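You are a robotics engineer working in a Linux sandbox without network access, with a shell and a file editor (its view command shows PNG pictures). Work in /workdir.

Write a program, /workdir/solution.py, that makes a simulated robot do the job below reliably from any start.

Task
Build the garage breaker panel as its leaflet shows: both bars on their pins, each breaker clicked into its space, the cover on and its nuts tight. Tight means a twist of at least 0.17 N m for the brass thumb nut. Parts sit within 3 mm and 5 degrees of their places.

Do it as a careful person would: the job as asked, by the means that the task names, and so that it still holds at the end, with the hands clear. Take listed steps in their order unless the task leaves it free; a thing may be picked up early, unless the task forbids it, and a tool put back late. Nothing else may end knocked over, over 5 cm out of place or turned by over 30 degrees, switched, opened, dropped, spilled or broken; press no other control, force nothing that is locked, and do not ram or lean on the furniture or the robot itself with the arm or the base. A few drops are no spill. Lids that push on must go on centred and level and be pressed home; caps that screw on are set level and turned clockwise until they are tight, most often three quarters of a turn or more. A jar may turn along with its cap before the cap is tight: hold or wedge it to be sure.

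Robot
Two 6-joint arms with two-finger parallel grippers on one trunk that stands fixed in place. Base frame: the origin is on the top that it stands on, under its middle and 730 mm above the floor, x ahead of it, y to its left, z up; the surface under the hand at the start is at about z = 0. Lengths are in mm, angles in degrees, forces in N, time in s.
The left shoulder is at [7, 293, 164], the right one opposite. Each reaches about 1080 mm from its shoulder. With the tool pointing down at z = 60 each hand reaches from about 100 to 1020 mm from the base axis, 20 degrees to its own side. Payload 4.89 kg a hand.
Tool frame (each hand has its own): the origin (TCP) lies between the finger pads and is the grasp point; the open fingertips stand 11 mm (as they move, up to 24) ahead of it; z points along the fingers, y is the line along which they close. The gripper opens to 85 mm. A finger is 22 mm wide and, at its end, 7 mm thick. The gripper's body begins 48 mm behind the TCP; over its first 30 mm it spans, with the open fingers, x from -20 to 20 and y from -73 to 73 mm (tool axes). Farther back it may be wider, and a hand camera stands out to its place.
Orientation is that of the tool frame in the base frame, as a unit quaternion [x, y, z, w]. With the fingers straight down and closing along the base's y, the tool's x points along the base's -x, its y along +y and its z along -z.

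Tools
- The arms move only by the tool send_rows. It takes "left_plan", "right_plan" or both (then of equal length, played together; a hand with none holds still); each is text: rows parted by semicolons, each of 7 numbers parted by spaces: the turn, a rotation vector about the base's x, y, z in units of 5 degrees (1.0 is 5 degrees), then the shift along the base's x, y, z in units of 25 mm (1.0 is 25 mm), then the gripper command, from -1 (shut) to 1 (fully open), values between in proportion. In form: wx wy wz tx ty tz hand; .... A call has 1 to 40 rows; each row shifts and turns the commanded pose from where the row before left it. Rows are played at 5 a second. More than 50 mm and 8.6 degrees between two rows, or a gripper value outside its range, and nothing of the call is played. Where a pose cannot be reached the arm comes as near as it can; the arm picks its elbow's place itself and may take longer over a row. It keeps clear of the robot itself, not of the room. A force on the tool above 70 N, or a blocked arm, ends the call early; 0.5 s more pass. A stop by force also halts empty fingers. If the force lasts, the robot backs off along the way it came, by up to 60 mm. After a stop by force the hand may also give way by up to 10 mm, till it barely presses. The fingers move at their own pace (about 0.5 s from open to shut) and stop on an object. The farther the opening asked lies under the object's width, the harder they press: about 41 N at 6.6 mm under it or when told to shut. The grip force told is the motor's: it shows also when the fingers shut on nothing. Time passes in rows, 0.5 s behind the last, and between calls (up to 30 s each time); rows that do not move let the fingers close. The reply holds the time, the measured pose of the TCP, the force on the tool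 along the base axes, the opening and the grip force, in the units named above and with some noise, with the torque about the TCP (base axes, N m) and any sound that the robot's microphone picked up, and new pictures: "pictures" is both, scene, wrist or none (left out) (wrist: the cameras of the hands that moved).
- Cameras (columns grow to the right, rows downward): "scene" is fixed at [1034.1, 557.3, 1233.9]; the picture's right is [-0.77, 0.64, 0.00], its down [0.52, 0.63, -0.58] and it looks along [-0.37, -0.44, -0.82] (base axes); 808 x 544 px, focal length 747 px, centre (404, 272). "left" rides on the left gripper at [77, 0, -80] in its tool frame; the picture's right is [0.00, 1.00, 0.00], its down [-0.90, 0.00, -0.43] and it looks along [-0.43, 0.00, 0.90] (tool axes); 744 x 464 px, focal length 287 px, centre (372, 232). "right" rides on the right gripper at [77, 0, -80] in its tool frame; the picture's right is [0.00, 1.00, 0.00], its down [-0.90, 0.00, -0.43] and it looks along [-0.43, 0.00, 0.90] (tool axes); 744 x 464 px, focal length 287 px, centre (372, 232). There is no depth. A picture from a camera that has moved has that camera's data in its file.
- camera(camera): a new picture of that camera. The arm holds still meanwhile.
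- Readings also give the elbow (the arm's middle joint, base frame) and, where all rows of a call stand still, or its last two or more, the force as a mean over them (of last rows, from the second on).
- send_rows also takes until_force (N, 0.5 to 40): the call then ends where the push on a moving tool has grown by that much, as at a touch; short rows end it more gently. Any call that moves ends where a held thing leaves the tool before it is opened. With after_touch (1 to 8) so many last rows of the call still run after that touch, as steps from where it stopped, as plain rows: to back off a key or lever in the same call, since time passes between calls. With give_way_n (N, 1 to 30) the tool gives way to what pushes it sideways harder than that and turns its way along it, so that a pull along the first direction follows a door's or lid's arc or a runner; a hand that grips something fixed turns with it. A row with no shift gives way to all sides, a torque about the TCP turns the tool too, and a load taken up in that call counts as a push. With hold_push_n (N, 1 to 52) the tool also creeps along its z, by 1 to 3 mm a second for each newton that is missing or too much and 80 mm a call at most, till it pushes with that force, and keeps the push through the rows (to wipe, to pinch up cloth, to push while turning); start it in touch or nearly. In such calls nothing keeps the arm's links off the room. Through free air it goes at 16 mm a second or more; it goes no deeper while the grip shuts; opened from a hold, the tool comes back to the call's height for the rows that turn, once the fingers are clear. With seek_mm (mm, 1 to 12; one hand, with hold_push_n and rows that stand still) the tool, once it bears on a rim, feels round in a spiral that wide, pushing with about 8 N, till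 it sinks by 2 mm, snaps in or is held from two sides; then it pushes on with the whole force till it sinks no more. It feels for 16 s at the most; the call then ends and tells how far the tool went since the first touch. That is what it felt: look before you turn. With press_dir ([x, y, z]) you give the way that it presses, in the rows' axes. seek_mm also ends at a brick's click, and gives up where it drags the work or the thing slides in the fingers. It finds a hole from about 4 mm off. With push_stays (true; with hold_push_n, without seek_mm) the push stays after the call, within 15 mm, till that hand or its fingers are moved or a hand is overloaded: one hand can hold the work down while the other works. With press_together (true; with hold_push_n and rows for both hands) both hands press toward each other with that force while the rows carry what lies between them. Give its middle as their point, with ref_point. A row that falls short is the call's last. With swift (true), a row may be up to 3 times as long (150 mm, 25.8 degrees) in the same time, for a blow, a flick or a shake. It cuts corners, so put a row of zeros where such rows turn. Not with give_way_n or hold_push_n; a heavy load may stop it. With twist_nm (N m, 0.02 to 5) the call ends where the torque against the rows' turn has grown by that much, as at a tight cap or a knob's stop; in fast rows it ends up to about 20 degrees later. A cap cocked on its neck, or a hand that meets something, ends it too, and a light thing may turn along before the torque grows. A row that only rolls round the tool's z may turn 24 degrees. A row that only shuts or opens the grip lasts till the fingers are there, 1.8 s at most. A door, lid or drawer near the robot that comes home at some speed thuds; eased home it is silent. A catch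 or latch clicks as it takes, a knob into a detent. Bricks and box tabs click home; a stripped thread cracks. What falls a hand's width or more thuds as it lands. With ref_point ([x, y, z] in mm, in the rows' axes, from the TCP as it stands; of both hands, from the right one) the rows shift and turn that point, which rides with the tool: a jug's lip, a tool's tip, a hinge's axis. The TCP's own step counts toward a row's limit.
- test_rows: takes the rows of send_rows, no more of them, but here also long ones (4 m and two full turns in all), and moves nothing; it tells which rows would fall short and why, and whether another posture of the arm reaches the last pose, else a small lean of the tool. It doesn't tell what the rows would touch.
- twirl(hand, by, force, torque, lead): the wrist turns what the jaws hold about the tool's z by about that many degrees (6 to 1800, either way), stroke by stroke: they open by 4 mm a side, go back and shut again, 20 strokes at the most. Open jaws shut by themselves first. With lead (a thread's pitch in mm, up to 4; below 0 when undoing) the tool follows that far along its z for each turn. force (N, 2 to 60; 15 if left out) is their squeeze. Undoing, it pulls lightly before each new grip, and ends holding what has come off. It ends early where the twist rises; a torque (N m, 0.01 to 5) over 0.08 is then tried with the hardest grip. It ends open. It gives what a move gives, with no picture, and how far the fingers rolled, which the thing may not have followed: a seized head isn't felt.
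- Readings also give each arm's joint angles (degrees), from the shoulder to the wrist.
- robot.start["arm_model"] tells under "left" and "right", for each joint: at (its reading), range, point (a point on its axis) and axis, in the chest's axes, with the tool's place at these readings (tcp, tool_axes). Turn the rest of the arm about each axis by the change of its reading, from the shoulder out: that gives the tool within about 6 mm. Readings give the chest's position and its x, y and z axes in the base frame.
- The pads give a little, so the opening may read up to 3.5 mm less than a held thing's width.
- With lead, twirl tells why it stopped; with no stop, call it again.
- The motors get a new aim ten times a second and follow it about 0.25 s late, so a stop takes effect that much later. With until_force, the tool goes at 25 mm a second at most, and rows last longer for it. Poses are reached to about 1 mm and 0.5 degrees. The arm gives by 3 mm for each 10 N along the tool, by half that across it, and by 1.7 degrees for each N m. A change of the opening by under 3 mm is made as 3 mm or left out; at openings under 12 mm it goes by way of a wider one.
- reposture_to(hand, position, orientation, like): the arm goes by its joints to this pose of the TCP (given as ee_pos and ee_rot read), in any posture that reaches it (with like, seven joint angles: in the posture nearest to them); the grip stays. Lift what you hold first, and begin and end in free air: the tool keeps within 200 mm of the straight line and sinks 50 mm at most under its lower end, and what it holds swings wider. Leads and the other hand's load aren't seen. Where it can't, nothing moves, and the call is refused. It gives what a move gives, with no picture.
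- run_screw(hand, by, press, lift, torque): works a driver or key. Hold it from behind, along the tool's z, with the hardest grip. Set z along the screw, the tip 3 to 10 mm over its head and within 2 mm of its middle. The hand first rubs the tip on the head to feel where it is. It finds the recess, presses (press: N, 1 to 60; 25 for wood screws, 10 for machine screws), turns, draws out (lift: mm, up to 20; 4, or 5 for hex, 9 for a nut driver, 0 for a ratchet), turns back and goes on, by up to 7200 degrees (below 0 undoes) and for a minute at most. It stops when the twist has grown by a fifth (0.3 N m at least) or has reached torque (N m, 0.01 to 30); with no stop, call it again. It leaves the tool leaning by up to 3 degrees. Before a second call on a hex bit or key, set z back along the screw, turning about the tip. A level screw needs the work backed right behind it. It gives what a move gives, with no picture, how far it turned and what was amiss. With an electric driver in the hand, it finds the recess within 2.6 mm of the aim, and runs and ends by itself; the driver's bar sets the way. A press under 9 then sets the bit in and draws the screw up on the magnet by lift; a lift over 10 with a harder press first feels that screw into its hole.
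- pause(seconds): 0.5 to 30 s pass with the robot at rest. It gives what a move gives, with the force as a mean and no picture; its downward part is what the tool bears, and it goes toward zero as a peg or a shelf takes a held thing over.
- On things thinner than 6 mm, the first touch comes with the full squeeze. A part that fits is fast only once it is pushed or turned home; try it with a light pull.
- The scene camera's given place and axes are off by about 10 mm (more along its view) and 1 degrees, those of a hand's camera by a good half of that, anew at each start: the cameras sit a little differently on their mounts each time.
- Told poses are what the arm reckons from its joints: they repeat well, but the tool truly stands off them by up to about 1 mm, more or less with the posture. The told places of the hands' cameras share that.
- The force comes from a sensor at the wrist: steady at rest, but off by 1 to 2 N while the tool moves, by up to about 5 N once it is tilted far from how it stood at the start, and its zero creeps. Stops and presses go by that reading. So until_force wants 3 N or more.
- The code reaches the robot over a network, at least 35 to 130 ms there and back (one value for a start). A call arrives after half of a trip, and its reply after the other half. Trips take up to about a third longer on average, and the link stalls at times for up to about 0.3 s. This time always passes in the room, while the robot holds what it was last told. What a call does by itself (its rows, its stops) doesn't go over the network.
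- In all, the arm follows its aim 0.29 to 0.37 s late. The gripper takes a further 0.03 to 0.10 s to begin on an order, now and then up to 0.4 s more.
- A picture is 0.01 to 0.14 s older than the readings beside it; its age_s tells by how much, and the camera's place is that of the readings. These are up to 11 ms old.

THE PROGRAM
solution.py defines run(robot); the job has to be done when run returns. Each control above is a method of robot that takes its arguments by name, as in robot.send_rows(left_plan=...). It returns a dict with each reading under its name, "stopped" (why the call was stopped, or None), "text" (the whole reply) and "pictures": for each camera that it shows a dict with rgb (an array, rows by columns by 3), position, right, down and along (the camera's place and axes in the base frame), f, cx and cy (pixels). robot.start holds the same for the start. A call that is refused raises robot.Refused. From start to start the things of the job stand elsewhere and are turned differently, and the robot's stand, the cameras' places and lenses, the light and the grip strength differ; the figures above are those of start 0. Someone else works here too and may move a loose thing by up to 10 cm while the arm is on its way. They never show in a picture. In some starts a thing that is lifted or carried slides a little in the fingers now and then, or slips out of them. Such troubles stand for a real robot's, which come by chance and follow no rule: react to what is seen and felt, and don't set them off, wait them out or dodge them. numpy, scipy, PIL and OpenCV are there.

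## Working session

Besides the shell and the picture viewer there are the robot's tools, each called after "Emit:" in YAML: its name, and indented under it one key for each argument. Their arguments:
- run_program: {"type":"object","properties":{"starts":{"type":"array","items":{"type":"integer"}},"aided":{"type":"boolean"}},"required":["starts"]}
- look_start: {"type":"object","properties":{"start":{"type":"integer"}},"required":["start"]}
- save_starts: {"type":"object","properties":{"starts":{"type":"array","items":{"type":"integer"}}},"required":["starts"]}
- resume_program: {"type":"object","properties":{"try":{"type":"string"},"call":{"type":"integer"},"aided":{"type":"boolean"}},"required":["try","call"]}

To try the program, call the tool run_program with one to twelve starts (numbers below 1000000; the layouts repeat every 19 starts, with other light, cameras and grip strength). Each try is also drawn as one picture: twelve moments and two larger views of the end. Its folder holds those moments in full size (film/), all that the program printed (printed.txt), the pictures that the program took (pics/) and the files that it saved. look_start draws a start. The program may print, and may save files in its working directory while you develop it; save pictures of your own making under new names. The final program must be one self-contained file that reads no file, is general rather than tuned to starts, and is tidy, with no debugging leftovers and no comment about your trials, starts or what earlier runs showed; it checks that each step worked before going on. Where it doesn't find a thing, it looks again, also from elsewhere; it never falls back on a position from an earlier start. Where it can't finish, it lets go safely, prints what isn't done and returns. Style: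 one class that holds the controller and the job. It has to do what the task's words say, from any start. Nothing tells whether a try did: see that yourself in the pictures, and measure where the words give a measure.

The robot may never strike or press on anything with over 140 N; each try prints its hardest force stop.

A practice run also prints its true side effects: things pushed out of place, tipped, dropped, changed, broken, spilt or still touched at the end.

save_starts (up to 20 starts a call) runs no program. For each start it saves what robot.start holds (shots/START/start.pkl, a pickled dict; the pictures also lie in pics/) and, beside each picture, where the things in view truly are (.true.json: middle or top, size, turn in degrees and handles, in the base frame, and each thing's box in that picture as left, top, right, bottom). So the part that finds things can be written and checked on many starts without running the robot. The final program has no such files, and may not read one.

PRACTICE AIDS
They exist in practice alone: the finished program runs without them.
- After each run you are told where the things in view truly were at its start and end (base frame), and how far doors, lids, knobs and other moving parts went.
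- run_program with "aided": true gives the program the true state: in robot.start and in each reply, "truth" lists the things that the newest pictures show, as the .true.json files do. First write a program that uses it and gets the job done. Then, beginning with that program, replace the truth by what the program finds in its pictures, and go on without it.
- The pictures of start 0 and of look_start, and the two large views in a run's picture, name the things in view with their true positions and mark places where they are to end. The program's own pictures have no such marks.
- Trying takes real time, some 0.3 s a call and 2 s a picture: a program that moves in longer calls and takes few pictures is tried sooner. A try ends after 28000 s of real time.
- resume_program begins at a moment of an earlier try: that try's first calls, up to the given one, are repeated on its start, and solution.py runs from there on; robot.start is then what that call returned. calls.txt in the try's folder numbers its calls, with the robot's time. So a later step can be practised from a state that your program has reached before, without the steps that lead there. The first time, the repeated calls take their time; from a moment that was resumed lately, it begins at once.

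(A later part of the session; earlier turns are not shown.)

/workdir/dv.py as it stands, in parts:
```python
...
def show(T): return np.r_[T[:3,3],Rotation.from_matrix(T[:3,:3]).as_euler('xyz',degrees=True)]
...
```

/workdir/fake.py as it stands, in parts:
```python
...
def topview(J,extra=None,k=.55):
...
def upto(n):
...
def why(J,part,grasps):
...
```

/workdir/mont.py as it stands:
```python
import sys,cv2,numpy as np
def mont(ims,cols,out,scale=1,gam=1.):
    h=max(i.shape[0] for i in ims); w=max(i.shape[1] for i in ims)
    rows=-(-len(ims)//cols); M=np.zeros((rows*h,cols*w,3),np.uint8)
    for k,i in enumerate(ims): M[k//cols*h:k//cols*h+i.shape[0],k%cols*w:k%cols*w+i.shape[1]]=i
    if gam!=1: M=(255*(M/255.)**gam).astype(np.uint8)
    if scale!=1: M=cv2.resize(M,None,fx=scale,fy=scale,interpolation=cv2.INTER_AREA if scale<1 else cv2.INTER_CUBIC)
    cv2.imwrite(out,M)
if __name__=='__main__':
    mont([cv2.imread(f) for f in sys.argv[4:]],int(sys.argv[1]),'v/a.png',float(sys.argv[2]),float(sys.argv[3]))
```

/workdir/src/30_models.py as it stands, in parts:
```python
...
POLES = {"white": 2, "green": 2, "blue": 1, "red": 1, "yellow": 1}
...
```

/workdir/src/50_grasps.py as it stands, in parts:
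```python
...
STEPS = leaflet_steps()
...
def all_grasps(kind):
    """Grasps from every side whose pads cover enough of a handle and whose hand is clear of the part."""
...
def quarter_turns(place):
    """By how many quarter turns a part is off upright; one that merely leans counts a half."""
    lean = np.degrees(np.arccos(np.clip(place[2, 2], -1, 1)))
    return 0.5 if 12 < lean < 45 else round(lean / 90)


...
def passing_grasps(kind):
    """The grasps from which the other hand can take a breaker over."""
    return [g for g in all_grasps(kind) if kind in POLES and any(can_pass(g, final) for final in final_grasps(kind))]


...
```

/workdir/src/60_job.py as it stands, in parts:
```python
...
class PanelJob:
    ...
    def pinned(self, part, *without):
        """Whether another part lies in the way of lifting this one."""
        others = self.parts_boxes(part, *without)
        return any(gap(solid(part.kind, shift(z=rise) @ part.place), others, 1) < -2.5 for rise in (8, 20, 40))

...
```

```bash
cd /workdir && sed -n 260,700p src/60_job.py
```

```text
            place, rating = best((place, rating) for place, rating in find_parts(kind, 1, views, self.scenery(), self.board)
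                                 if np.linalg.norm(solid(kind, place)[0, :3] - point) < 60)
            if rating > LEAST_RATING:
                self.loose.append(SimpleNamespace(kind=kind, place=settled(kind, place, self.ground)))

    def missing(self, kind):
        return sum(k == kind for k, _ in STEPS[len(self.fitted):]) - sum(part.kind == kind for part in self.loose)

    def take_stock(self, views):
        """Finds the panel, checks the known parts, and searches for those that are missing."""
        panel, quality = find_panel(self.assembly, views)
        if quality < 0.2:
            raise RuntimeError("the panel was not found")
        self.panel = panel
        self.review(views, self.loose)
        self.bare_wood, doubtful = paint_map(views, "wood", BOARD / 2, 5.0), []
        for kind in ("cover", *POLES, *BARS, "nut"):
            count = self.missing(kind)
            found = find_parts(kind, count, views, self.scenery(), self.board)[:count + 2] if count else []
            for place, rating in found:
                if rating > SURE_RATING and self.missing(kind):
                    self.loose.append(SimpleNamespace(kind=kind, place=place))
                elif rating > 0.02:
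                    doubtful.append((kind, solid(kind, place)[0, :3]))
        self.review(views, self.loose)
        for kind, point in doubtful:
            if self.missing(kind):
                self.inspect(kind, point)

    def gauge(self, hand, view):
        """Measures how the held part sits in the fingers; it may have slid or swung between the pads."""
        part, tool = self.held[hand], self.tool(hand)
        slides = [shift(x, 0, z) for x, z in ((0, 0), (0, 6), (0, 12), (6, 0), (-6, 0))] + [turn(Y, 14), turn(Y, -14)]
        place, rating = best(rated(part.kind, tool @ slide @ part.grip, [view], NO_BOXES, reaches=(10, 8, 5, 4, 3, 2),
                                   sigma=(5, 0.3, 5, 0.1, 3, 0.1), axes=tool[:3, :3]) for slide in slides)
        if rating < LEAST_RATING:
            raise RuntimeError(f"the {part.kind} part is not seen in the {hand} hand")
        if part.kind in POLES:
            place = right_way_round(part.kind, place, [view], NO_BOXES, 0.2)
        part.grip = inverse(tool) @ place

    def sight(self, hand, view, seat):
        """Where a seat in the panel lies as this view shows it, so that the arm's own error drops out."""
        part = self.held[hand]
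        others = np.concatenate([self.parts_boxes(), solid(part.kind, self.tool(hand) @ part.grip) if part else NO_BOXES])
        panel, quality = fit(self.assembly, self.panel, [view], others, (6, 5, 4, 3, 2, 2), (3, 3, 0.1, 0.03, 0.03, 2))
        if quality < 0.15 or distance(panel, self.panel)[0] > 6:
            raise RuntimeError("the panel is not where it was")
        if abs(seat[2, 3] - NUT_SEAT) < 0.1 and part:
            stud, quality = fit(SHAPES["stud"], panel @ seat, [view], others, (4, 3, 2, 2), (1, 1) + (0.01,) * 4)
            if quality > 0.3:
                return stud
        return panel @ seat

    # ------------------------------------------------------------ planning

    def picks(self, place, grasps, things, hands=HANDS, enough=16):
        """Costs, hands and grasps with which a part at this pose can be taken or left, the easiest first."""
        found = []
        tilts = np.degrees(np.arccos(np.clip([-place[2, :3] @ g.tool[:3, 2] for g in grasps], -1, 1)))
        for k in sorted(np.nonzero(tilts <= STEEPEST)[0], key=lambda k: grasps[k].cost + tilts[k] / 25):
            tool = place @ grasps[k].tool
            for extra, opening in ((0, grasps[k].opening), (1, grasps[k].width + 6)):
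                boxes = placed(tool, sweep(grasps[k].width, opening, STANDOFF))
                room = gap(boxes, things, 8) if gap(boxes, self.ground, 2) > 1.4 else 0
                if room > 1.4:
                    grasp = SimpleNamespace(**{**vars(grasps[k]), "opening": opening})
                    for hand in hands:
                        joints = [self.reach(hand, t, things)
                                  for t in (tool, tool @ shift(z=-STANDOFF), shift(z=HOVER) @ tool)]
                        if all(j is not None for j in joints):
                            strain = abs(joints[0][[0, 1, 5]]) @ (0.01, 0.01, 0.002)
                            found.append((grasp.cost + tilts[k] / 25 + extra + (8 - room) / 3 + strain, hand, grasp))
                    break
            if len(found) >= enough:
                break
        return sorted(found, key=lambda f: f[0])

    def pinned(self, part, *without):
        """Whether another part lies in the way of lifting this one."""
        others = self.parts_boxes(part, *without)
        return any(gap(solid(part.kind, shift(z=rise) @ part.place), others, 1) < -2.5 for rise in (8, 20, 40))

    def seating(self, hand, kind, seat, grasp):
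        """The cost and the turn of a seat at which a hand can leave a part that it holds so; None if there is none."""
        things, options = self.things(), []
        boxes = sweep(grasp.width, grasp.width + RELEASE.get(kind, 10), STANDOFF)
        for like in like_turns(kind):
            tool = self.panel @ seat @ like @ grasp.tool
            joints, above = (self.reach(hand, t, things) for t in (tool, shift(z=HOVER) @ tool))
            if joints is not None and above is not None and gap(placed(tool, boxes), things, 1) > -0.8:
                options.append((abs(joints[[0, 1, 5]]) @ (0.01, 0.01, 0.02 if kind == "nut" else 0.002), seat @ like))
        return min(options, key=lambda o: o[0], default=None)

    def meeting(self, giver, grasp, final):
        """A pose in the air at which one hand can pass a part to the other, or None."""
        taker, things = OTHER[giver], self.things()
        first, second = grasp.tool[:3, 2], final.tool[:3, 2]
        local = frame((0, 0, 35), first + second, first - second)
        away = np.sign(self.board[0, 3] - self.panel[0, 3] + 1e-3)
        for rise, roll, yaw, ahead, aside in itertools.product((170, 230), (0, 25, -25, 50, -50), (0, 25, -25),
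                                                               (170 * away, 110 * away, 0), (0, -70, 70)):
            middle = shift(self.panel[0, 3] + ahead, aside, rise) @ turn(Z, yaw) @ turn(Y, roll)
            place = middle @ frame((0, 0, 0), -Z, self.arms[giver][1] * Y) @ inverse(local)
            bodies = []
            for hand, g in ((giver, grasp), (taker, final)):
                tool = place @ g.tool
                joints, behind = (self.reach(hand, t, things) for t in (tool, tool @ shift(z=-STANDOFF)))
                boxes = placed(tool, sweep(g.width, g.opening, STANDOFF))
                if joints is None or behind is None or gap(boxes, things) < 30:
                    break
                bodies.append((arm_forward(*self.arms[hand], joints)[1], boxes))
            else:
                if min(gap(bodies[0][0], np.concatenate(bodies[1])), gap(bodies[1][0], bodies[0][1])) > 40:
                    return place
        return None

    def free_spots(self, kind, origin, things):
        """Level places on bare wood with room round them for a part, near and roomy ones first."""
        radius, spots = np.linalg.norm(corners(SHAPES[kind].boxes)[..., :2], axis=-1).max() + 12, []
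        for point in lattice(-480, 480, -300, 300, 0, 0, counts=(33, 21, 1)):
            beyond = (abs(point[:2]) - SHAPES["board"].boxes[0, 3:5]).max()
            if -radius + 10 < beyond < radius + 5:
                continue
            spot = shift(*moved(self.board, point)[:2], BOARD if beyond < 0 else 0)
            row, column = ((spot[:2, 3] - BENCH_LOW) / 5).astype(int)
            wood = self.bare_wood[max(0, row - 9):row + 10, max(0, column - 9):column + 10]
            column_box = placed(spot, box(-radius, radius, -radius, radius, 1, 70)[None])
            room = min(gap(column_box, things, 40), gap(column_box, self.ground[2:], 40) + 15)
            if room > 8 and wood.size == 19 * 19 and (beyond < 0 or wood.mean() > 0.7):
                spots.append((distance(spot, origin)[0] / 250 - room / 15 + (beyond > 0), spot))
        return [spot for _, spot in sorted(spots, key=lambda s: s[0])]

    def goes_on(self, kind, place, things):
        """Whether a part at this pose can be taken on its way into the panel."""
        return bool(self.picks(place, onward_grasps(kind, quarter_turns(place)), things, enough=1))

    def free_place(self, hand, kind, grasp, rest, origin, things, must_go_on):
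        """A pose on a free spot at which a hand can leave a part that it holds so; None if there is none."""
        for spot in self.free_spots(kind, origin, things)[:40]:
            for yaw in YAWS[::3]:
                place = spot @ yaw @ rest
                if self.picks(place, [grasp], things, [hand]) and (not must_go_on or self.goes_on(kind, place, things)):
                    return place
        return None

    def straight_in(self, part, seat, *without):
        if quarter_turns(part.place) == 0:
            for cost, hand, grasp in self.picks(part.place, final_grasps(part.kind), self.things(part, *without)):
                seating = self.seating(hand, part.kind, seat, grasp)
                if seating:
                    return plan_of(cost + seating[0], part, hand, grasp)
        return None

    def handed_over(self, part, seat, *without):
        for cost, hand, grasp in self.picks(part.place, passing_grasps(part.kind), self.things(part, *without)):
            for final in final_grasps(part.kind):
                if can_pass(grasp, final) and self.seating(OTHER[hand], part.kind, seat, final):
                    meeting = self.meeting(hand, grasp, final)
                    if meeting is not None:
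                        return plan_of(cost, part, hand, grasp, final=final, meeting=meeting)
        return None

    def moved_aside(self, part, *without):
        """A plan to take a part and leave it on a free spot, more upright if that can be done."""
        things, options, now = self.things(part, *without), [], quarter_turns(part.place)
        for rest in rests(part.kind):
            if quarter_turns(rest) <= now:
                grasps = [g for g in all_grasps(part.kind) + final_grasps(part.kind) if can_stand(g, rest)]
                turns = 0 if part.kind in POLES and quarter_turns(rest) < 2 else quarter_turns(rest)
                options += [(cost + 5 * turns + 2 * (1 + (rest @ grasp.tool)[2, 2]), hand, grasp, rest)
                            for cost, hand, grasp in self.picks(part.place, grasps, things, enough=4)]
        for cost, hand, grasp, rest in sorted(options, key=lambda o: o[0])[:8]:
            spot = self.free_place(hand, part.kind, grasp, rest, part.place, self.things(), True)
            if spot is not None:
                return plan_of(cost, part, hand, grasp, spot=spot)
        return None

    def cleared(self, part):
        """A plan to move a neighbour out of a part's way, best one whose going frees it."""
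        def apart(other):
            return gap(solid(part.kind, part.place), solid(other.kind, other.place), 100)

        def frees(other):
            things = self.things(part, other)
            return not self.pinned(part, other) and self.goes_on(part.kind, part.place, things)

        near = [p for p in self.loose if p is not part and p.kind != "cover" and apart(p) < 100 and not self.pinned(p)]
        plans = (self.moved_aside(other) for other in sorted(near, key=lambda p: apart(p) - 100 * frees(p)))
        return next(filter(None, plans), None)

    def plan(self, kind, seat):
        """The next thing to do toward filling a seat."""
        parts = [p for p in self.loose if p.kind == kind]
        there = [p for p in parts if self.sits_in(p, seat)]
        free = there or [p for p in parts if not self.pinned(p)]
        for way, candidates in ((lambda p: self.straight_in(p, seat), free), (lambda p: self.handed_over(p, seat), free),
                                (self.moved_aside, free), (self.cleared, parts)):
            plans = list(filter(None, map(way, candidates)))
            if plans:
                return min(plans, key=lambda plan: plan.cost)
        raise RuntimeError(f"no {kind} part can be taken" if parts else f"no {kind} part is in sight")

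    def sits_in(self, part, seat):
        """Whether a part is already in a seat, if not yet clicked or screwed home."""
        way, angle = misfit(part.kind, part.place, self.panel @ seat)
        return way < (9 if part.kind == "nut" else 3) and angle < 6

    # ------------------------------------------------------------ handling

    def take(self, hand, part, place, grasp):
        """Comes in from the stand-off and grips a part that is at this pose."""
        goal = place @ grasp.tool
        lined_up = goal @ shift(z=(inverse(goal) @ self.tool(hand))[2, 3] + 10)
        if self.move(hand, lined_up, goal, step=10.0, until_force=7) and distance(self.tool(hand), goal)[0] > 2:
            raise RuntimeError(f"the fingers met something on the way to the {part.kind} part")
        self.grip(hand, 0)
        if not self.holds(hand, grasp.width):
            self.grip(hand, grasp.opening)
            raise RuntimeError(f"the fingers did not close on the {part.kind} part")
        off = (inverse(self.tool(hand)) @ goal)[:3, 3]
        self.held[OTHER[hand]], self.held[hand] = None, part
        part.width, part.grip = grasp.width, shift(off[0], 0, off[2]) @ inverse(grasp.tool)

    def pick(self, plan):
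        """Looks at the part from close by and grips it. Gives False if what it sees calls for a new plan."""
        part, hand, grasp, before = plan.part, plan.hand, plan.grasp, plan.part.place
        self.park(OTHER[hand])
        self.travel(hand, before @ grasp.tool @ shift(z=-STANDOFF), grasp.opening)
        view, count = self.look(hand), len(self.loose)
        self.review([view], [p for p in self.loose if distance(p.place, before)[0] < 150])
        if len(self.loose) < count:
            raise RuntimeError("a part is not where it was")
        if part.kind in POLES:
            part.place = right_way_round(part.kind, part.place, [view], self.scenery(part), 0.3)
        fingers = placed(part.place @ grasp.tool, sweep(grasp.width, grasp.opening, STANDOFF))
        if (np.array(distance(part.place, before)) > (10, 20)).any() or gap(fingers, self.scenery(part)) < 0.3:
            return False
        self.take(hand, part, part.place, grasp)
        self.forget(part)
        return True

    def lift(self, hand):
        part, start = self.held[hand], self.tool(hand)
        if self.move(hand, shift(z=15) @ start, step=5.0, still=0, until_force=18):
            raise RuntimeError(f"the {part.kind} part is held fast")
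        rise = max(20, HOVER + BOARD - lowest(part.kind, start @ part.grip))
        self.move(hand, shift(z=rise) @ start, step=20.0)

    def release(self, hand, extra):
        part, self.held[hand] = self.held[hand], None
        part.place = self.tool(hand) @ part.grip
        self.grip(hand, part.width + extra)
        return part

    def hand_over(self, giver, final, meeting):
        taker, part = OTHER[giver], self.held[giver]
        self.travel(giver, meeting @ inverse(part.grip))
        self.travel(taker, meeting @ final.tool @ shift(z=-60), final.opening)
        self.gauge(giver, self.look(taker))
        place, width = self.tool(giver) @ part.grip, part.width
        final = min(final_grasps(part.kind), key=lambda g: distance(place @ g.tool, self.tool(taker))[1])
        if not can_pass(grasp_of(inverse(part.grip), width), final, 0):
            raise RuntimeError(f"the {part.kind} part has slid too far to be passed on")
        self.take(taker, part, place, final)
        self.grip(giver, width + 11)
        self.back_off(giver)
        self.park(giver)

    def set_down(self, hand, place):
        part = self.held[hand]
        self.travel(hand, shift(z=HOVER - 10) @ place @ inverse(part.grip))
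        try:
            self.gauge(hand, self.look(hand))
        except RuntimeError as trouble:
            print(trouble)
        goal = place @ inverse(part.grip)
        if not self.move(hand, shift(z=HOVER - 20) @ goal, shift(z=6) @ goal, step=10.0, still=0, until_force=6):
            self.move(hand, shift(z=-4) @ goal, step=1.0, until_force=4)
        self.release(hand, 11)
        self.back_off(hand)
        self.inspect(part.kind, solid(part.kind, part.place)[0, :3])

    def lower(self, hand, seat):
        """Brings the held part over its seat and lets it down into it. Gives the seat's pose as seen."""
        part = self.held[hand]
        seating = self.seating(hand, part.kind, seat, grasp_of(inverse(part.grip), part.width))
        if not seating:
            raise RuntimeError(f"the {part.kind} part cannot be set in as it is held")
        seat, hover = seating[1], HOVER - seat[2, 3]
        self.travel(hand, self.panel @ shift(z=hover) @ seat @ inverse(part.grip))
        view = self.look(hand)
        self.gauge(hand, view)
        place = self.sight(hand, view, seat)
        if not self.seating(hand, part.kind, seat, grasp_of(inverse(part.grip), part.width)):
            raise RuntimeError(f"the {part.kind} part has slid too far to be set in")
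        entry, slack = ENTRY.get(part.kind, (14, 4))
        aside = 1.3 if part.kind in POLES else 0

        def tool_at(x, y, z):
            return place @ shift(x, y, z) @ inverse(part.grip)

        if self.move(hand, tool_at(aside, 0, hover - 5), tool_at(aside, 0, entry), step=10.0, until_force=9):
            raise RuntimeError(f"the {part.kind} part met something over its seat")
        for x, y in NUDGES:
            self.move(hand, tool_at(x + aside / 3, y, entry), tool_at(x + aside / 3, y, -4), step=2.0,
                      until_force=12 if part.kind in POLES else 6)
            height = (inverse(place) @ self.tool(hand) @ part.grip)[2, 3]
            if height < slack:
                return place
            self.move(hand, shift(z=entry - height) @ self.tool(hand), step=10.0)
        raise RuntimeError(f"the {part.kind} part does not go into its seat")

    def click(self, hand):
        """Presses the held breaker down till it snaps. Tells whether it did."""
        for options in ({"until_force": 40}, {"until_force": 40}):
            if not self.snapped:
                self.move(hand, shift(z=-28) @ self.tool(hand), step=2.0, **options)
        return self.snapped

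    def tighten(self, hand, place):
        """Screws down the nut that sits on its stud between the open fingers."""
        def upright(height):
            return frame(place[:3, 3] + (height + fingertip(24.5)) * Z, -Z, heading)

        heading, height = self.tool(hand)[:3, 1], THREAD + 4
        for _ in range(6):
            self.move(hand, upright(height))
            stop = self.note(self.robot.twirl(hand=hand, by=840, force=25, torque=TWIST, lead=1))
            if stop:
                if "torque asked" not in stop:
                    raise RuntimeError(f"the nut was not tightened: {stop}")
                return
            height = max(3.5, self.tool(hand)[2, 3] - fingertip(24.5) - place[2, 3])
        raise RuntimeError("the nut does not get tight")

    def confirm(self, hand, part, seat):
        """Looks whether a part sits in its seat, and if so counts it to the panel."""
        self.back_off(hand)
        view = self.look(hand)
        place = self.sight(hand, view, seat)
        found, rating = rated(part.kind, place, [view], self.things(part), reaches=(6, 5, 4, 3, 2),
                              sigma=(2, 2, 2, 0.5, 0.5, 1))
        way, angle = misfit(part.kind, found, place)
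        if rating < LEAST_RATING or way > 3 or angle > 4:
            raise RuntimeError(f"the {part.kind} part is not seen in its seat")
        self.forget(part)
        self.fitted.append((SHAPES[part.kind], seat))
        self.assembly = joined([(SHAPES["panel"], np.eye(4))] + self.fitted)

    def advance(self, kind, seat):
        """Plans and makes one move toward filling a seat. Tells whether it is filled."""
        plan = self.plan(kind, seat)
        part, hand = plan.part, plan.hand
        if not self.pick(plan):
            return False
        place, was_in = self.panel @ seat, self.sits_in(part, seat)
        self.snapped = False
        if not was_in:
            self.lift(hand)
            if plan.spot is not None:
                self.set_down(hand, plan.spot)
                return False
            if plan.final:
                self.hand_over(hand, plan.final, plan.meeting)
                hand = OTHER[hand]
            self.snapped = False
            place = self.lower(hand, seat)
        if kind in POLES and not self.click(hand) and not was_in:
            raise RuntimeError(f"the {kind} breaker did not click")
        self.release(hand, RELEASE.get(kind, 10))
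        part.place = self.panel @ seat
        self.loose.append(part)
        if kind == "nut":
            self.tighten(hand, place)
        self.confirm(hand, part, seat)
        return True

    # ------------------------------------------------------------ the whole job

    def put_away(self, hand):
        """Leaves the held part on a free spot."""
        part = self.held[hand]
        if lowest(part.kind, self.tool(hand) @ part.grip) < HOVER:
            self.lift(hand)
        grasp = grasp_of(inverse(part.grip), part.width)
        places = (self.free_place(hand, part.kind, grasp, rest, self.tool(hand), self.things(), False)
                  for rest in rests(part.kind) if can_stand(grasp, rest))
        self.set_down(hand, next((place for place in places if place is not None), part.place))

    def let_go(self):
        """Empties both hands as gently as can be, and parks them."""
        for hand in sorted(HANDS, key=lambda h: bool(self.held[h])):
            if self.held[hand]:
                try:
                    self.put_away(hand)
                except self.troubles as trouble:
                    print(trouble)
            if self.held[hand]:
                self.move(hand, shift(z=-self.tool(hand)[2, 3]) @ self.tool(hand), step=5.0, until_force=6)
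                self.release(hand, 8)
            obstacles = np.concatenate([self.scenery(), self.arm_boxes(OTHER[hand])])
            if gap(placed(self.tool(hand), self.hand_boxes(hand)), obstacles) < 30:
                self.back_off(hand)
            self.park(hand)

    def install(self, kind, seat):
        setbacks, upset = 0, False
        for _ in range(20):
            try:
                if upset:
                    self.let_go()
                    self.take_stock(self.survey(min(1, (setbacks - 1) / 2)))
                    upset = False
                if self.advance(kind, seat):
                    return
            except self.troubles as trouble:
                setbacks, upset = setbacks + 1, True
                print(f"Setback: {trouble}.")
                if setbacks > 7:
                    break
        raise RuntimeError(f"the {kind} part could not be built in")

    def build(self):
        try:
            self.get_bearings()
            while len(self.fitted) < len(STEPS):
                self.install(*STEPS[len(self.fitted)])
            print("The panel is built.")
        except self.troubles as trouble:
            print(f"Stopped: {trouble}. Not done:", ", ".join(kind for kind, _ in STEPS[len(self.fitted):]))
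        try:
            self.let_go()
        except self.troubles as trouble:
            print(f"The hands are not parked: {trouble}.")


def run(robot):
    PanelJob(robot).build()
```

```bash
cd /workdir && cat fake.py plan_test.txt par.sh mk.sh devwrap.txt dv.py
```

```text
"""Kinematic stand-in for the robot, to try the planner offline."""
from dv import *
import dv,copy,traceback
class Fake:
    class Refused(Exception): pass
    def __init__(s,n):
        s.start=pickle.load(open(f'/workdir/shots/{n}/start.pkl','rb')); s.r={k:v for k,v in s.start.items() if k!='pictures'}; s.rows=0; s.calls=0; s.expect={}; s.job=None; s.worst={}
        s.r.update(text='',stopped=None)
    def put(s,h,T):
        q=arm_inverse(*ARM[h],T)
        if q is None: print('   !! unreachable row',h,show(T),[f.name for f in traceback.extract_stack()[-6:-2]]); return
        s.r[h+'_ee_pos']=T[:3,3]; s.r[h+'_ee_rot']=Rotation.from_matrix(T[:3,:3]).as_quat(); s.r[h+'_joint angles']=np.insert(q,2,0)
    def send_rows(s,**k):
        s.calls+=1; s.r=dict(s.r); J=s.job; J.reading=s.r
        for h in HANDS:
            if h+'_plan' not in k: continue
            for row in k[h+'_plan'].split(';'):
                a=np.array(row.split(),float); T=J.tool(h); s.rows+=1
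                assert np.linalg.norm(a[:3])*5<=8.6 and np.linalg.norm(a[3:6])*25<=50,row
                s.put(h,pose(T[:3,3]+a[3:6]*25,turn(a[:3],5)[:3,:3]@T[:3,:3]))
                w=(a[6]+1)/2*85; s.r[h+'_grip_width']=max(w,s.expect.get(h,0))
                if J.board is not None and abs(a[:6]).max()>.5:
                    B=J.arm_boxes(h); O=J.arm_boxes(OTHER[h])
                    who=[f.name for f in traceback.extract_stack() if f.filename.endswith('60_job.py')]
                    for name,g in (('links',arm_gap(B[:6],J.things(),20)),('hand',gap(B[6:],J.things(),20)),('other',gap(B[:18],O[:18],20))):
                        key=(name,'>'.join(w for w in who[-4:-1] if w not in('move','advance')))
                        s.worst[key]=min(s.worst.get(key,20),round(g,1))
        return s.r
    def twirl(s,**k): s.calls+=1; return dict(s.r,stopped='torque asked')
class Off(PanelJob):
    def look(s,h): s.pics+=1
    def review(s,*a): pass
    def gauge(s,*a): pass
    def sight(s,h,v,seat): return s.panel@seat
    def click(s,h): return True
    def take(s,h,part,place,g): s.robot.expect[h]=g.width; super().take(h,part,place,g)
    def set_down(s,h,place): s.aim=place; super().set_down(h,place)
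    def inspect(s,kind,point): s.close_looks(point); s.loose.append(SimpleNamespace(kind=kind,place=s.aim))
    def survey(s,*a): raise SystemExit('survey')
    def plan(s,kind,seat):
        t=time.time(); p=super().plan(kind,seat); tilt=np.degrees(np.arccos(min(1,-(p.part.place@p.grasp.tool)[2,2])))
        s.log.append('%s%s:%s%s t%.0f c%.0f %.0fs'%(kind[:3],'' if p.part.kind==kind else '>'+p.part.kind[:3],p.hand[0],'H' if p.final else 'A' if p.spot is not None else '',tilt,p.cost,time.time()-t)); return p
def offline(n):
    r=Fake(n); J=Off(r); r.job=J; J.reading=r.r; J.pics=0; J.log=[]
    vars(J).update(pickle.load(open(f'/workdir/v/job{n}.pkl','rb')))
    for h in HANDS: r.put(h,PARK[h])
    dv.rated=lambda k,p,*a,**o:(p,1); dv.right_way_round=lambda k,p,*a:p
    return J
def play(n):
    J=offline(n); t=time.time()
    try:
        for kind,seat in STEPS:
            for _ in range(12):
                if J.advance(kind,seat): break
            else: raise RuntimeError('loop')
        J.let_go(); res='OK'
    except RuntimeError as e: res='FAIL '+str(e)
    print(n,res,'%.0fs rows %d calls %d pics %d'%(time.time()-t,J.robot.rows,J.robot.calls,J.pics),'; '.join(J.log),{k:v for k,v in J.robot.worst.items() if v<3},flush=True)
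    return J
COL={'white':(230,230,230),'green':(60,160,60),'blue':(200,100,40),'red':(40,40,220),'yellow':(40,210,230),'silver':(170,170,170),'copper':(40,90,180),'nut':(30,150,190),'cover':(200,200,200)}
def topview(J,extra=None,k=.55):
    im=np.full((int(900*k),int(1300*k),3),255,np.uint8); px=lambda P:np.c_[(650-P[:,1])*k,(1000-P[:,0])*k].astype(np.int32)
    def boxes(B,c,fill=True):
        for C in corners(B):
            h=cv2.convexHull(px(C))
            if fill: cv2.fillConvexPoly(im,h,c)
            cv2.polylines(im,[h],True,(0,0,0) if fill else c,1)
    boxes(J.ground[1:],(190,220,240)); boxes(J.room,(200,200,255),False); boxes(J.room[:1],(255,0,0),False); boxes(placed(J.panel,J.assembly.boxes[:4]),(120,120,120))
    for p in J.loose:
        B=solid(p.kind,p.place)
        if p.kind in POLES: boxes(B[:1],(70,70,70)); boxes(B[1:],COL[p.kind])
        else: boxes(B,COL[p.kind])
    if extra is not None: boxes(extra,(255,0,255),False)
    return im
def upto(n):
    J=offline(n)
    try:
        for kind,seat in STEPS:
            for _ in range(5):
                if J.advance(kind,seat): break
            else: raise RuntimeError('loop')
    except RuntimeError as e: pass
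    pickle.dump(({k:getattr(J,k) for k in ('board','panel','bare_wood','ground','room','loose')},[s for _,s in J.fitted]),open(f'/workdir/v/fail{n}.pkl','wb'))
    return J
def failed(n):
    J=offline(n); d,seats=pickle.load(open(f'/workdir/v/fail{n}.pkl','rb')); vars(J).update(d)
    J.fitted=[(SHAPES[k],seat) for (k,_),seat in zip(STEPS,seats)]; J.assembly=joined([(SHAPES['panel'],np.eye(4))]+J.fitted); return J
import collections
def why_reach(J,hand,tool,ob):
    q=arm_inverse(*J.arms[hand],tool)
    if q is None: return 'ik'
    links,gr=arm_forward(*J.arms[hand],q)[1],placed(tool,sweep(OPEN,OPEN,0))
    g=arm_gap(links,ob[:1],7)
    if g<=3: return 'leaf%d'%(g//10*10)
    if arm_gap(links,ob,7)<=3: return 'links'
    if gap(gr,links[:3],16)<=15: return 'self'
    if gap(np.r_[links,gr],J.parked[OTHER[hand]],26)<=25: return 'parked'
    return None
def why(J,part,grasps):
    C=collections.Counter(); things=J.things(part)
    for g in grasps:
        tool=part.place@g.tool; tilt=np.degrees(np.arccos(np.clip(-tool[2,2],-1,1)))
        if tilt>STEEPEST: continue
        B=placed(tool,sweep(g.width,g.width+6,STANDOFF))
        if gap(B,J.ground,2)<=1.4: C['ground']+=1; continue
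        if gap(B,things,8)<=1.4: C['room' if gap(B,J.room,8)<=1.4 else 'things']+=1; continue
        C[(g.width,int(tilt//15*15))+tuple(next(filter(None,(why_reach(J,h,t,things) for t in (tool, tool @ shift(z=-STANDOFF), shift(z=HOVER) @ tool))),'OK') for h in HANDS)]+=1
    return dict(C)
from fake import *
import sys
S=[int(a) for a in sys.argv[2:]] or list(range(19))
for s in S[int(sys.argv[1])::2]: play(s)
#!/bin/bash
export OMP_NUM_THREADS=1 OPENBLAS_NUM_THREADS=1
python - 0 "${@:2}" < $1 > /tmp/o0 2>&1 &
python - 1 "${@:2}" < $1 > /tmp/o1 2>&1; wait; sort -s -n /tmp/o0 /tmp/o1
#!/bin/bash
# mk.sh final | dev [RUN CALL]
cd /workdir; cat src/*.py > solution.py
if [ "$1" != final ]; then cat devwrap.txt >> solution.py; [ -n "$2" ] && sed -i "s/^RESUME = None/RESUME = ('$2', $3)/" solution.py; fi
python -c "import ast;ast.parse(open('/workdir/solution.py').read())" && wc -l solution.py


# ======================= development wrapper
import pickle, sys, time, traceback, re, copy
RESUME = None
np.set_printoptions(linewidth=220, suppress=True, precision=1)
LOG = open("log.txt", "w")
LOOKS = open("looks.pkl", "wb")
def log(*a): print(*a, file=LOG, flush=True)
def six(T): return np.r_[T[:3, 3], Rotation.from_matrix(T[:3, :3]).as_rotvec(degrees=True)]
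def stack():
    f, names = sys._getframe(1), []
    while f:
        if f.f_code.co_qualname.startswith("PanelJob.") and "<" not in f.f_code.co_name: names.append(f.f_code.co_name)
        f = f.f_back
    return ">".join(n for n in names[::-1] if n not in ("build", "install", "advance", "send", "move"))
NAMES = {'white': 'white', 'green': 'green', 'blue': 'blue', 'red': 'red', 'yellow': 'yellow', 'silver': 'neutral', 'copper': 'ground', 'nut': 'brass', 'cover': 'panel cover'}
def middle(kind, T): return moved(T, (0, 0, 7 if kind == 'nut' else 6.5 if kind in BARS else 10 if kind == 'cover' else 33))
class Spy:
    def __init__(s, robot): s.r, s.start, s.Refused, s.n, s.truth, s.job = robot, robot.start, robot.Refused, 0, [], None
    def __getattr__(s, name):
        f = getattr(s.r, name)
        def call(**k):
            try: r = f(**k)
            except s.Refused as e:
                log("REFUSED", stack(), name, e); raise
            s.n += 1
            if r.get("pictures"): s.truth = r.get("truth") or []
            h = k.get("hand") or k.get("camera") or ("left" if "left_plan" in k else "right")
            rows = k.get(h + "_plan", "").count(";") + 1
            heard = re.findall(r"heard: [^\n]*", r["text"])
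            if name == "camera":
                p = dict(r["pictures"][h]); p["rgb"] = cv2.imencode(".png", np.asarray(p["rgb"], np.uint8))[1]
                pickle.dump(dict(n=s.n, stack=stack(), hand=h, picture=p, state=state(s.job), truth=s.truth), LOOKS); LOOKS.flush()
                log(s.n, stack(), "CAM", h[0])
            else:
                log(s.n, "%.0f" % r["clock"], stack(), "" if name == "send_rows" else name, h[0], rows, k.get("until_force", ""), np.array(r[h + "_ee_pos"]),
                    "F", np.array(r[h + "_contact_force"]), "M %.2f %.2f %.2f" % tuple(r[h + "_torque"]), "w", r[h + "_grip_width"], (r["stopped"] or "")[:150], *heard,
                    *([r["text"][:400].replace("\n", " ")] if name == "twirl" else []))
            return r
        return call
def state(J):
    d = {k: v for k, v in vars(J).items() if k not in ("robot", "troubles", "assembly", "fitted", "reading")}
    d["done"], d["seats"] = len(J.fitted), [seat for _, seat in J.fitted]
    d["reading"] = {k: v for k, v in J.reading.items() if k not in ("pictures", "truth")}
    return d
def truth_err(kind, T):
    c = [np.array(t["centre"]) - middle(kind, T) for t in SPY.truth if t["name"].startswith(NAMES[kind])]
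    return min(c, key=np.linalg.norm) if c else None
_rated, _fit, _find = rated, fit, find_parts
def rated(kind, place, views, others, **o):
    T, q = _rated(kind, place, views, others, **o)
    who = sys._getframe(1).f_code.co_qualname
    if who.startswith("PanelJob.") and "<" not in who:
        log("     rated", who[9:], kind, "%.2f" % q, "moved", np.r_[difference(place, T)], "truth-est", truth_err(kind, T) if len(views) == 1 else "")
    return T, q
def fit(model, place, *a, **o):
    T, q = _fit(model, place, *a, **o)
    who = sys._getframe(1).f_code.co_qualname
    if who.startswith("PanelJob."): log("     fit", who[9:], len(model.boxes), "%.2f" % q, "moved", np.r_[difference(place, T)])
    return T, q
def find_parts(kind, count, *a):
    F = _find(kind, count, *a)
    log("     find", kind, count, [(middle(kind, T).round().tolist(), quarter_turns(T), round(float(q), 2)) for T, q in F[:count + 1]])
    return F
class DevJob(PanelJob):
    def plan(s, kind, seat):
        pickle.dump(state(s), open("state_%d.pkl" % SPY.n, "wb"))
        p = super().plan(kind, seat)
        log("PLAN call", SPY.n, "step", len(s.fitted), kind, p.part.kind, p.hand, "HANDOVER" if p.final else "ASIDE %s" % six(p.spot) if p.spot is not None else "", "cost %.1f" % p.cost,
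            "part", six(p.part.place), "w", p.grasp.width, "tilt %.0f" % np.degrees(np.arccos(min(1, -(p.part.place @ p.grasp.tool)[2, 2]))))
        return p
    def gauge(s, hand, view):
        part = s.held[hand]; before = part.grip
        super().gauge(hand, view)
        log("     gauge", part.kind, "moved(tool axes)", np.r_[difference(before, part.grip)], "truth-est", truth_err(part.kind, s.tool(hand) @ part.grip))
    def advance(s, kind, seat):
        try: return super().advance(kind, seat)
        except s.troubles as e:
            log("SETBACK", e); raise
def run(robot):
    global SPY
    SPY = Spy(robot)
    if RESUME:
        d = pickle.load(open("/workdir/runs/%s/state_%d.pkl" % RESUME, "rb")); SPY.n = RESUME[1]
        SPY.start = pickle.load(open("/workdir/shots/0/start.pkl", "rb"))
    J = SPY.job = DevJob(SPY)
    if RESUME:
        J.fitted = [(SHAPES[k], seat) for (k, _), seat in zip(STEPS, d.pop("seats"))]; d.pop("done"); vars(J).update(d); J.reading = robot.start
        J.assembly = joined([(SHAPES["panel"], np.eye(4))] + J.fitted); J.get_bearings = lambda: None
    t = time.time()
    try: J.build()
    except Exception:
        log(traceback.format_exc()); print(traceback.format_exc()[-900:])
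    print("calls", SPY.n, "clock", J.reading["clock"], "real %.0f" % (time.time() - t), "cpu %.0f" % time.process_time())
import glob,pickle,time,os,data
for f in sorted(glob.glob('/workdir/src/[1-6]*.py')): exec(compile(open(f).read(),f,'exec'))
from mont import mont
np.set_printoptions(linewidth=200,suppress=True,precision=2)
ARM={'left':(np.array([60,420,164.]),-1),'right':(np.array([60,-420,164.]),1)}
def mkview(p):
    if 'tools' not in p:
        T=pose(p['position'],np.array([p['right'],p['down'],p['along']]).T)@inverse(CAMERA_MOUNT); p=dict(p,tools={h:T for h in HANDS},widths={h:85 for h in HANDS},truth=None,tag='')
    B=np.concatenate([placed(p['tools'][h],gripper_boxes(p['widths'][h])) for h in HANDS])
    v=take_view(p,p['hand'],B); v.tag=p['tag']; v.tools=p['tools']; v.widths=p['widths']; v.truth=p['truth']; return v
def views(s,survey=True):
    V=[mkview(p) for p in data.pics(s)]; f=f'/workdir/v/cal{s}.pkl'
    if not os.path.exists(f): pickle.dump(calibrate([v for v in V if v.tag=='survey']),open(f,'wb'))
    M=pickle.load(open(f,'rb'))
    for v in V: v.camera=v.told@M[v.hand]
    return [v for v in V if v.tag=='survey' or not survey]
def runviews(run,s=0):
    M=pickle.load(open(f'/workdir/v/cal{s}.pkl','rb')); V=[mkview(p) for p in pickle.load(open(f'/workdir/runs/{run}/pics.pkl','rb')) if p['hand']!='scene']
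    for v in V: v.camera=v.told@M[v.hand]
    return V
def views(s,survey=True):
    V=[mkview(p) for p in data.pics(s)]; f=f'/workdir/v/cal{s}.pkl'
    if not os.path.exists(f): pickle.dump(calibrate([v for v in V if v.tag=='survey']),open(f,'wb'))
    M=pickle.load(open(f,'rb'))
    for v in V: mount_view(v,M[v.hand])
    return [v for v in V if v.tag=='survey' or not survey]
def draw(v,items,others=None,crop=None,scale=2,gam=.8):
    im=cv2.resize((255*(v.rgb[:,:,::-1]/255.)**gam).astype(np.uint8),None,fx=scale,fy=scale,interpolation=cv2.INTER_CUBIC)
    for k,(m,T) in enumerate(items):
        O=np.concatenate([NO_BOXES]+[placed(t,n.boxes) for j,(n,t) in enumerate(items) if j!=k])
        i,c=visible_edges(m,T,v,O)
        for u in project(v,moved(T,m.edges[i,:3])):
            cv2.circle(im,tuple(((u+.5)*scale*16-8).astype(int)),12 if scale>1.5 else 6,(255,0,255) if k%2 else (0,255,0),-1,cv2.LINE_AA,4)
    if crop is not None:
        c,r=crop; u=((project(v,np.array(c,float))+.5)*scale).astype(int); im=cv2.copyMakeBorder(im,r,r,r,r,0); u=np.clip(u,0,[744*scale,464*scale]).astype(int); im=im[u[1]:u[1]+2*r,u[0]:u[0]+2*r]
    return im
def T_of(t): return shift(*t['centre'][:2],t['foot_top_z'][0])@turn(Z,t['yaw'])
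def show(T): return np.r_[T[:3,3],Rotation.from_matrix(T[:3,:3]).as_euler('xyz',degrees=True)]
def runviews(run,s=0):
    M=pickle.load(open(f'/workdir/v/cal{s}.pkl','rb')); V=[mkview(p) for p in pickle.load(open(f'/workdir/runs/{run}/pics.pkl','rb')) if p['hand']!='scene']
    for v in V: mount_view(v,M[v.hand])
    return V
def resid(m,items,key,others=NO_BOXES):
    R={}
    for v,T in items:
        i,c=visible_edges(m,T,v,others)
        if not len(i): continue
        o,sc,J=match_edges(m,T,v,i,c,4); d=np.linalg.norm(moved(T,m.edges[i,:3])-v.camera[:3,3],axis=1)/287
        for k,oo,ss,jj in zip(i,o*d,sc,J):
            if ss>.3: R.setdefault(key(m.edges[k],m.paints[k]),[]).append(np.r_[unit(jj[:3])@T[:3,:3],oo])
    for k in sorted(R,key=str):
        a=np.array(R[k])
        if k is None or len(a)<20: continue
        x=least_squares(lambda x:np.r_[a[:,:3]@x-a[:,3],.3*x],np.zeros(3),loss='cauchy',f_scale=.4).x
        print(k,len(a),'shift',x,'med',np.median(a[:,3]).round(2),'mad',np.median(abs(a[:,:3]@x-a[:,3])).round(2))
NAMES={'white':'white','green':'green','blue':'blue','red':'red','yellow':'yellow','silver':'neutral','copper':'ground','nut':'brass'}
COUNT={'silver':1,'copper':1,'white':1,'green':1,'blue':4,'red':3,'yellow':1,'nut':4}
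def centre(kind,T): return moved(T,(0,0,7 if kind=='nut' else 6.5 if kind in BARS else 33))
def looks(run):
    out={}
    with open(f'/workdir/runs/{run}/looks.pkl','rb') as f:
        while True:
            try: d=pickle.load(f)
            except EOFError: return out
            out[d['n']]=d
class _R:
    class Refused(Exception): pass
    start=pickle.load(open('/workdir/shots/0/start.pkl','rb'))
def at(d,mounts=None):
    """the job and the view at a look"""
    J=PanelJob(_R); st=dict(d['state']); J.fitted=[(SHAPES[k],seat) for (k,_),seat in zip(STEPS,st.pop('seats'))]; st.pop('done'); vars(J).update(st)
    J.assembly=joined([(SHAPES['panel'],np.eye(4))]+J.fitted)
    if mounts: J.mounts=mounts
    p=dict(d['picture']); p['rgb']=cv2.imdecode(p['rgb'],1); return J,J.view_of(d['hand'],p)
def sheet(ims,cols,name='a'):
    h=max(i.shape[0] for i in ims); w=max(i.shape[1] for i in ims)
    ims=[cv2.copyMakeBorder(i,0,h-i.shape[0],0,w-i.shape[1],0) for i in ims]; ims+=[0*ims[0]]*(-len(ims)%cols)
    cv2.imwrite(f'/workdir/v/{name}.png',np.vstack([np.hstack(ims[k:k+cols]) for k in range(0,len(ims),cols)]))
```

```bash
cd /workdir && cat > /tmp/p.py <<'E'
from fake import *
import sys
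S=[1,4,14,12,7,2]
for s in S[int(sys.argv[1])::2]:
    J=upto(s); kind=STEPS[len(J.fitted)][0]
    for p in J.loose:
        if p.kind==kind:
            print(s,kind,show(p.place).round(),'qt',quarter_turns(p.place),'pinned',J.pinned(p))
            print(s,'   all',why(J,p,all_grasps(kind)))
            if kind in POLES: print(s,'   pass',why(J,p,passing_grasps(kind)))
    cv2.imwrite(f'v/top{s}.png',topview(J))
E
time ./par.sh /tmp/p.py; python - <<'E'
import cv2,numpy as np
ims=[cv2.imread(f'/workdir/v/top{s}.png') for s in [1,4,14,12,7,2]]
cv2.imwrite('/workdir/v/a.png',np.vstack([np.hstack(ims[:2]),np.hstack(ims[2:4]),np.hstack(ims[4:])]))
E
```

```text
1 red [ 727. -452.   21.  117.   77.   91.] qt 1 pinned False
1    all {'ground': 511, (74, 45, 'ik', 'leaf-20'): 7, (74, 30, 'ik', 'leaf-10'): 6, (74, 30, 'ik', 'leaf0'): 8, (74, 15, 'ik', 'links'): 20, (74, 15, 'ik', 'leaf0'): 2, (74, 0, 'ik', 'leaf0'): 10, (74, 0, 'ik', 'links'): 22, (74, 0, 'ik', 'leaf-10'): 13, 'room': 146, (74, 0, 'ik', 'ik'): 11, (44, 0, 'ik', 'leaf-10'): 8, (58, 60, 'ik', 'leaf-50'): 9, (58, 45, 'ik', 'leaf-40'): 11, (58, 30, 'ik', 'leaf-20'): 16, (58, 15, 'ik', 'leaf-20'): 8, (58, 15, 'ik', 'leaf-10'): 10, (58, 0, 'ik', 'leaf-10'): 40}
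1    pass {'ground': 177, (74, 45, 'ik', 'leaf-20'): 7, (74, 30, 'ik', 'leaf-10'): 6, (74, 30, 'ik', 'leaf0'): 8, (74, 15, 'ik', 'links'): 20, (74, 0, 'ik', 'leaf0'): 10, (74, 0, 'ik', 'links'): 22, 'room': 65, (74, 0, 'ik', 'leaf-10'): 11, (74, 0, 'ik', 'ik'): 11, (58, 0, 'ik', 'leaf-10'): 11}
2 nut [763. 203.   3.  34.  -0.  97.] qt 0.5 pinned False
2    all {'ground': 1861, (24.5, 60, 'ik', 'ik'): 2, (24.5, 45, 'ik', 'ik'): 3, (24.5, 30, 'leaf-20', 'ik'): 13, (24.5, 30, 'ik', 'ik'): 1, (24.5, 15, 'ik', 'ik'): 2, (24.5, 15, 'leaf-20', 'ik'): 14, (24.5, 15, 'leaf-10', 'ik'): 14, (24.5, 0, 'leaf-10', 'ik'): 5, (24.5, 0, 'ik', 'ik'): 1, (24.5, 0, 'leaf-10', 'leaf-50'): 4}
4 yellow [ 375. -477.   18.  -84.  -76.  -94.] qt 1 pinned False
4    all {'ground': 513, (74, 45, 'ik', 'leaf0'): 8, 'things': 6, (74, 30, 'ik', 'leaf0'): 12, 'room': 211, (44, 45, 'ik', 'leaf-10'): 3, (44, 45, 'ik', 'leaf0'): 2, (44, 30, 'ik', 'leaf0'): 4, (44, 15, 'ik', 'leaf0'): 6, (44, 0, 'ik', 'links'): 6, (44, 15, 'ik', 'leaf-10'): 8, (58, 45, 'links', 'leaf-10'): 2, (58, 45, 'links', 'leaf0'): 2, (58, 30, 'parked', 'leaf-10'): 4, (58, 30, 'parked', 'leaf0'): 4, (58, 15, 'leaf-50', 'leaf-10'): 8, (58, 15, 'leaf-40', 'leaf-10'): 8, (58, 15, 'leaf-60', 'leaf-10'): 2, (58, 0, 'ik', 'leaf-10'): 14, (58, 0, 'ik', 'links'): 17}
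4    pass {'ground': 226, 'room': 109, (58, 0, 'ik', 'leaf-10'): 2, (58, 0, 'ik', 'links'): 9}
7 nut [709. 164.  11.  90.   0. 118.] qt 1 pinned False
7    all {'ground': 2112, (24.5, 60, 'leaf-50', 'ik'): 2, (24.5, 45, 'leaf-50', 'ik'): 4, (24.5, 15, 'leaf-20', 'ik'): 4, (24.5, 15, 'leaf-10', 'ik'): 2}
12 nut [706. 122.   7.  60.  -0. 104.] qt 1 pinned False
12    all {'ground': 2390, (24.5, 45, 'ik', 'ik'): 2, (24.5, 30, 'leaf-30', 'ik'): 6, (24.5, 30, 'leaf-40', 'ik'): 4, (24.5, 15, 'leaf-30', 'ik'): 2, (24.5, 15, 'leaf-30', 'leaf-20'): 2, (24.5, 15, 'leaf-40', 'ik'): 2, (24.5, 15, 'leaf-40', 'leaf-20'): 2, (24.5, 0, 'leaf-20', 'ik'): 1, (24.5, 0, 'leaf-20', 'leaf-10'): 1}
14 red [ 626. -441.   13.  -23.  -75.  -91.] qt 1 pinned False
14    all {'ground': 489, 'things': 57, (74, 45, 'ik', 'leaf-20'): 6, (74, 30, 'ik', 'leaf-10'): 15, (74, 30, 'ik', 'leaf-20'): 2, (74, 15, 'ik', 'leaf-10'): 27, 'room': 166, (74, 0, 'ik', 'leaf-10'): 18, (74, 15, 'ik', 'leaf0'): 22, (58, 45, 'ik', 'leaf-10'): 2, (58, 30, 'ik', 'leaf-10'): 2, (58, 15, 'ik', 'leaf-10'): 6, (58, 15, 'ik', 'leaf0'): 20, (58, 15, 'ik', 'ik'): 20}
14    pass {'ground': 139, (74, 0, 'ik', 'leaf-10'): 14, 'room': 95, (74, 15, 'ik', 'leaf0'): 22, (58, 15, 'ik', 'leaf0'): 11, (58, 15, 'ik', 'ik'): 11}
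real	1m20.389s
user	2m25.124s
sys	0m0.283s
```

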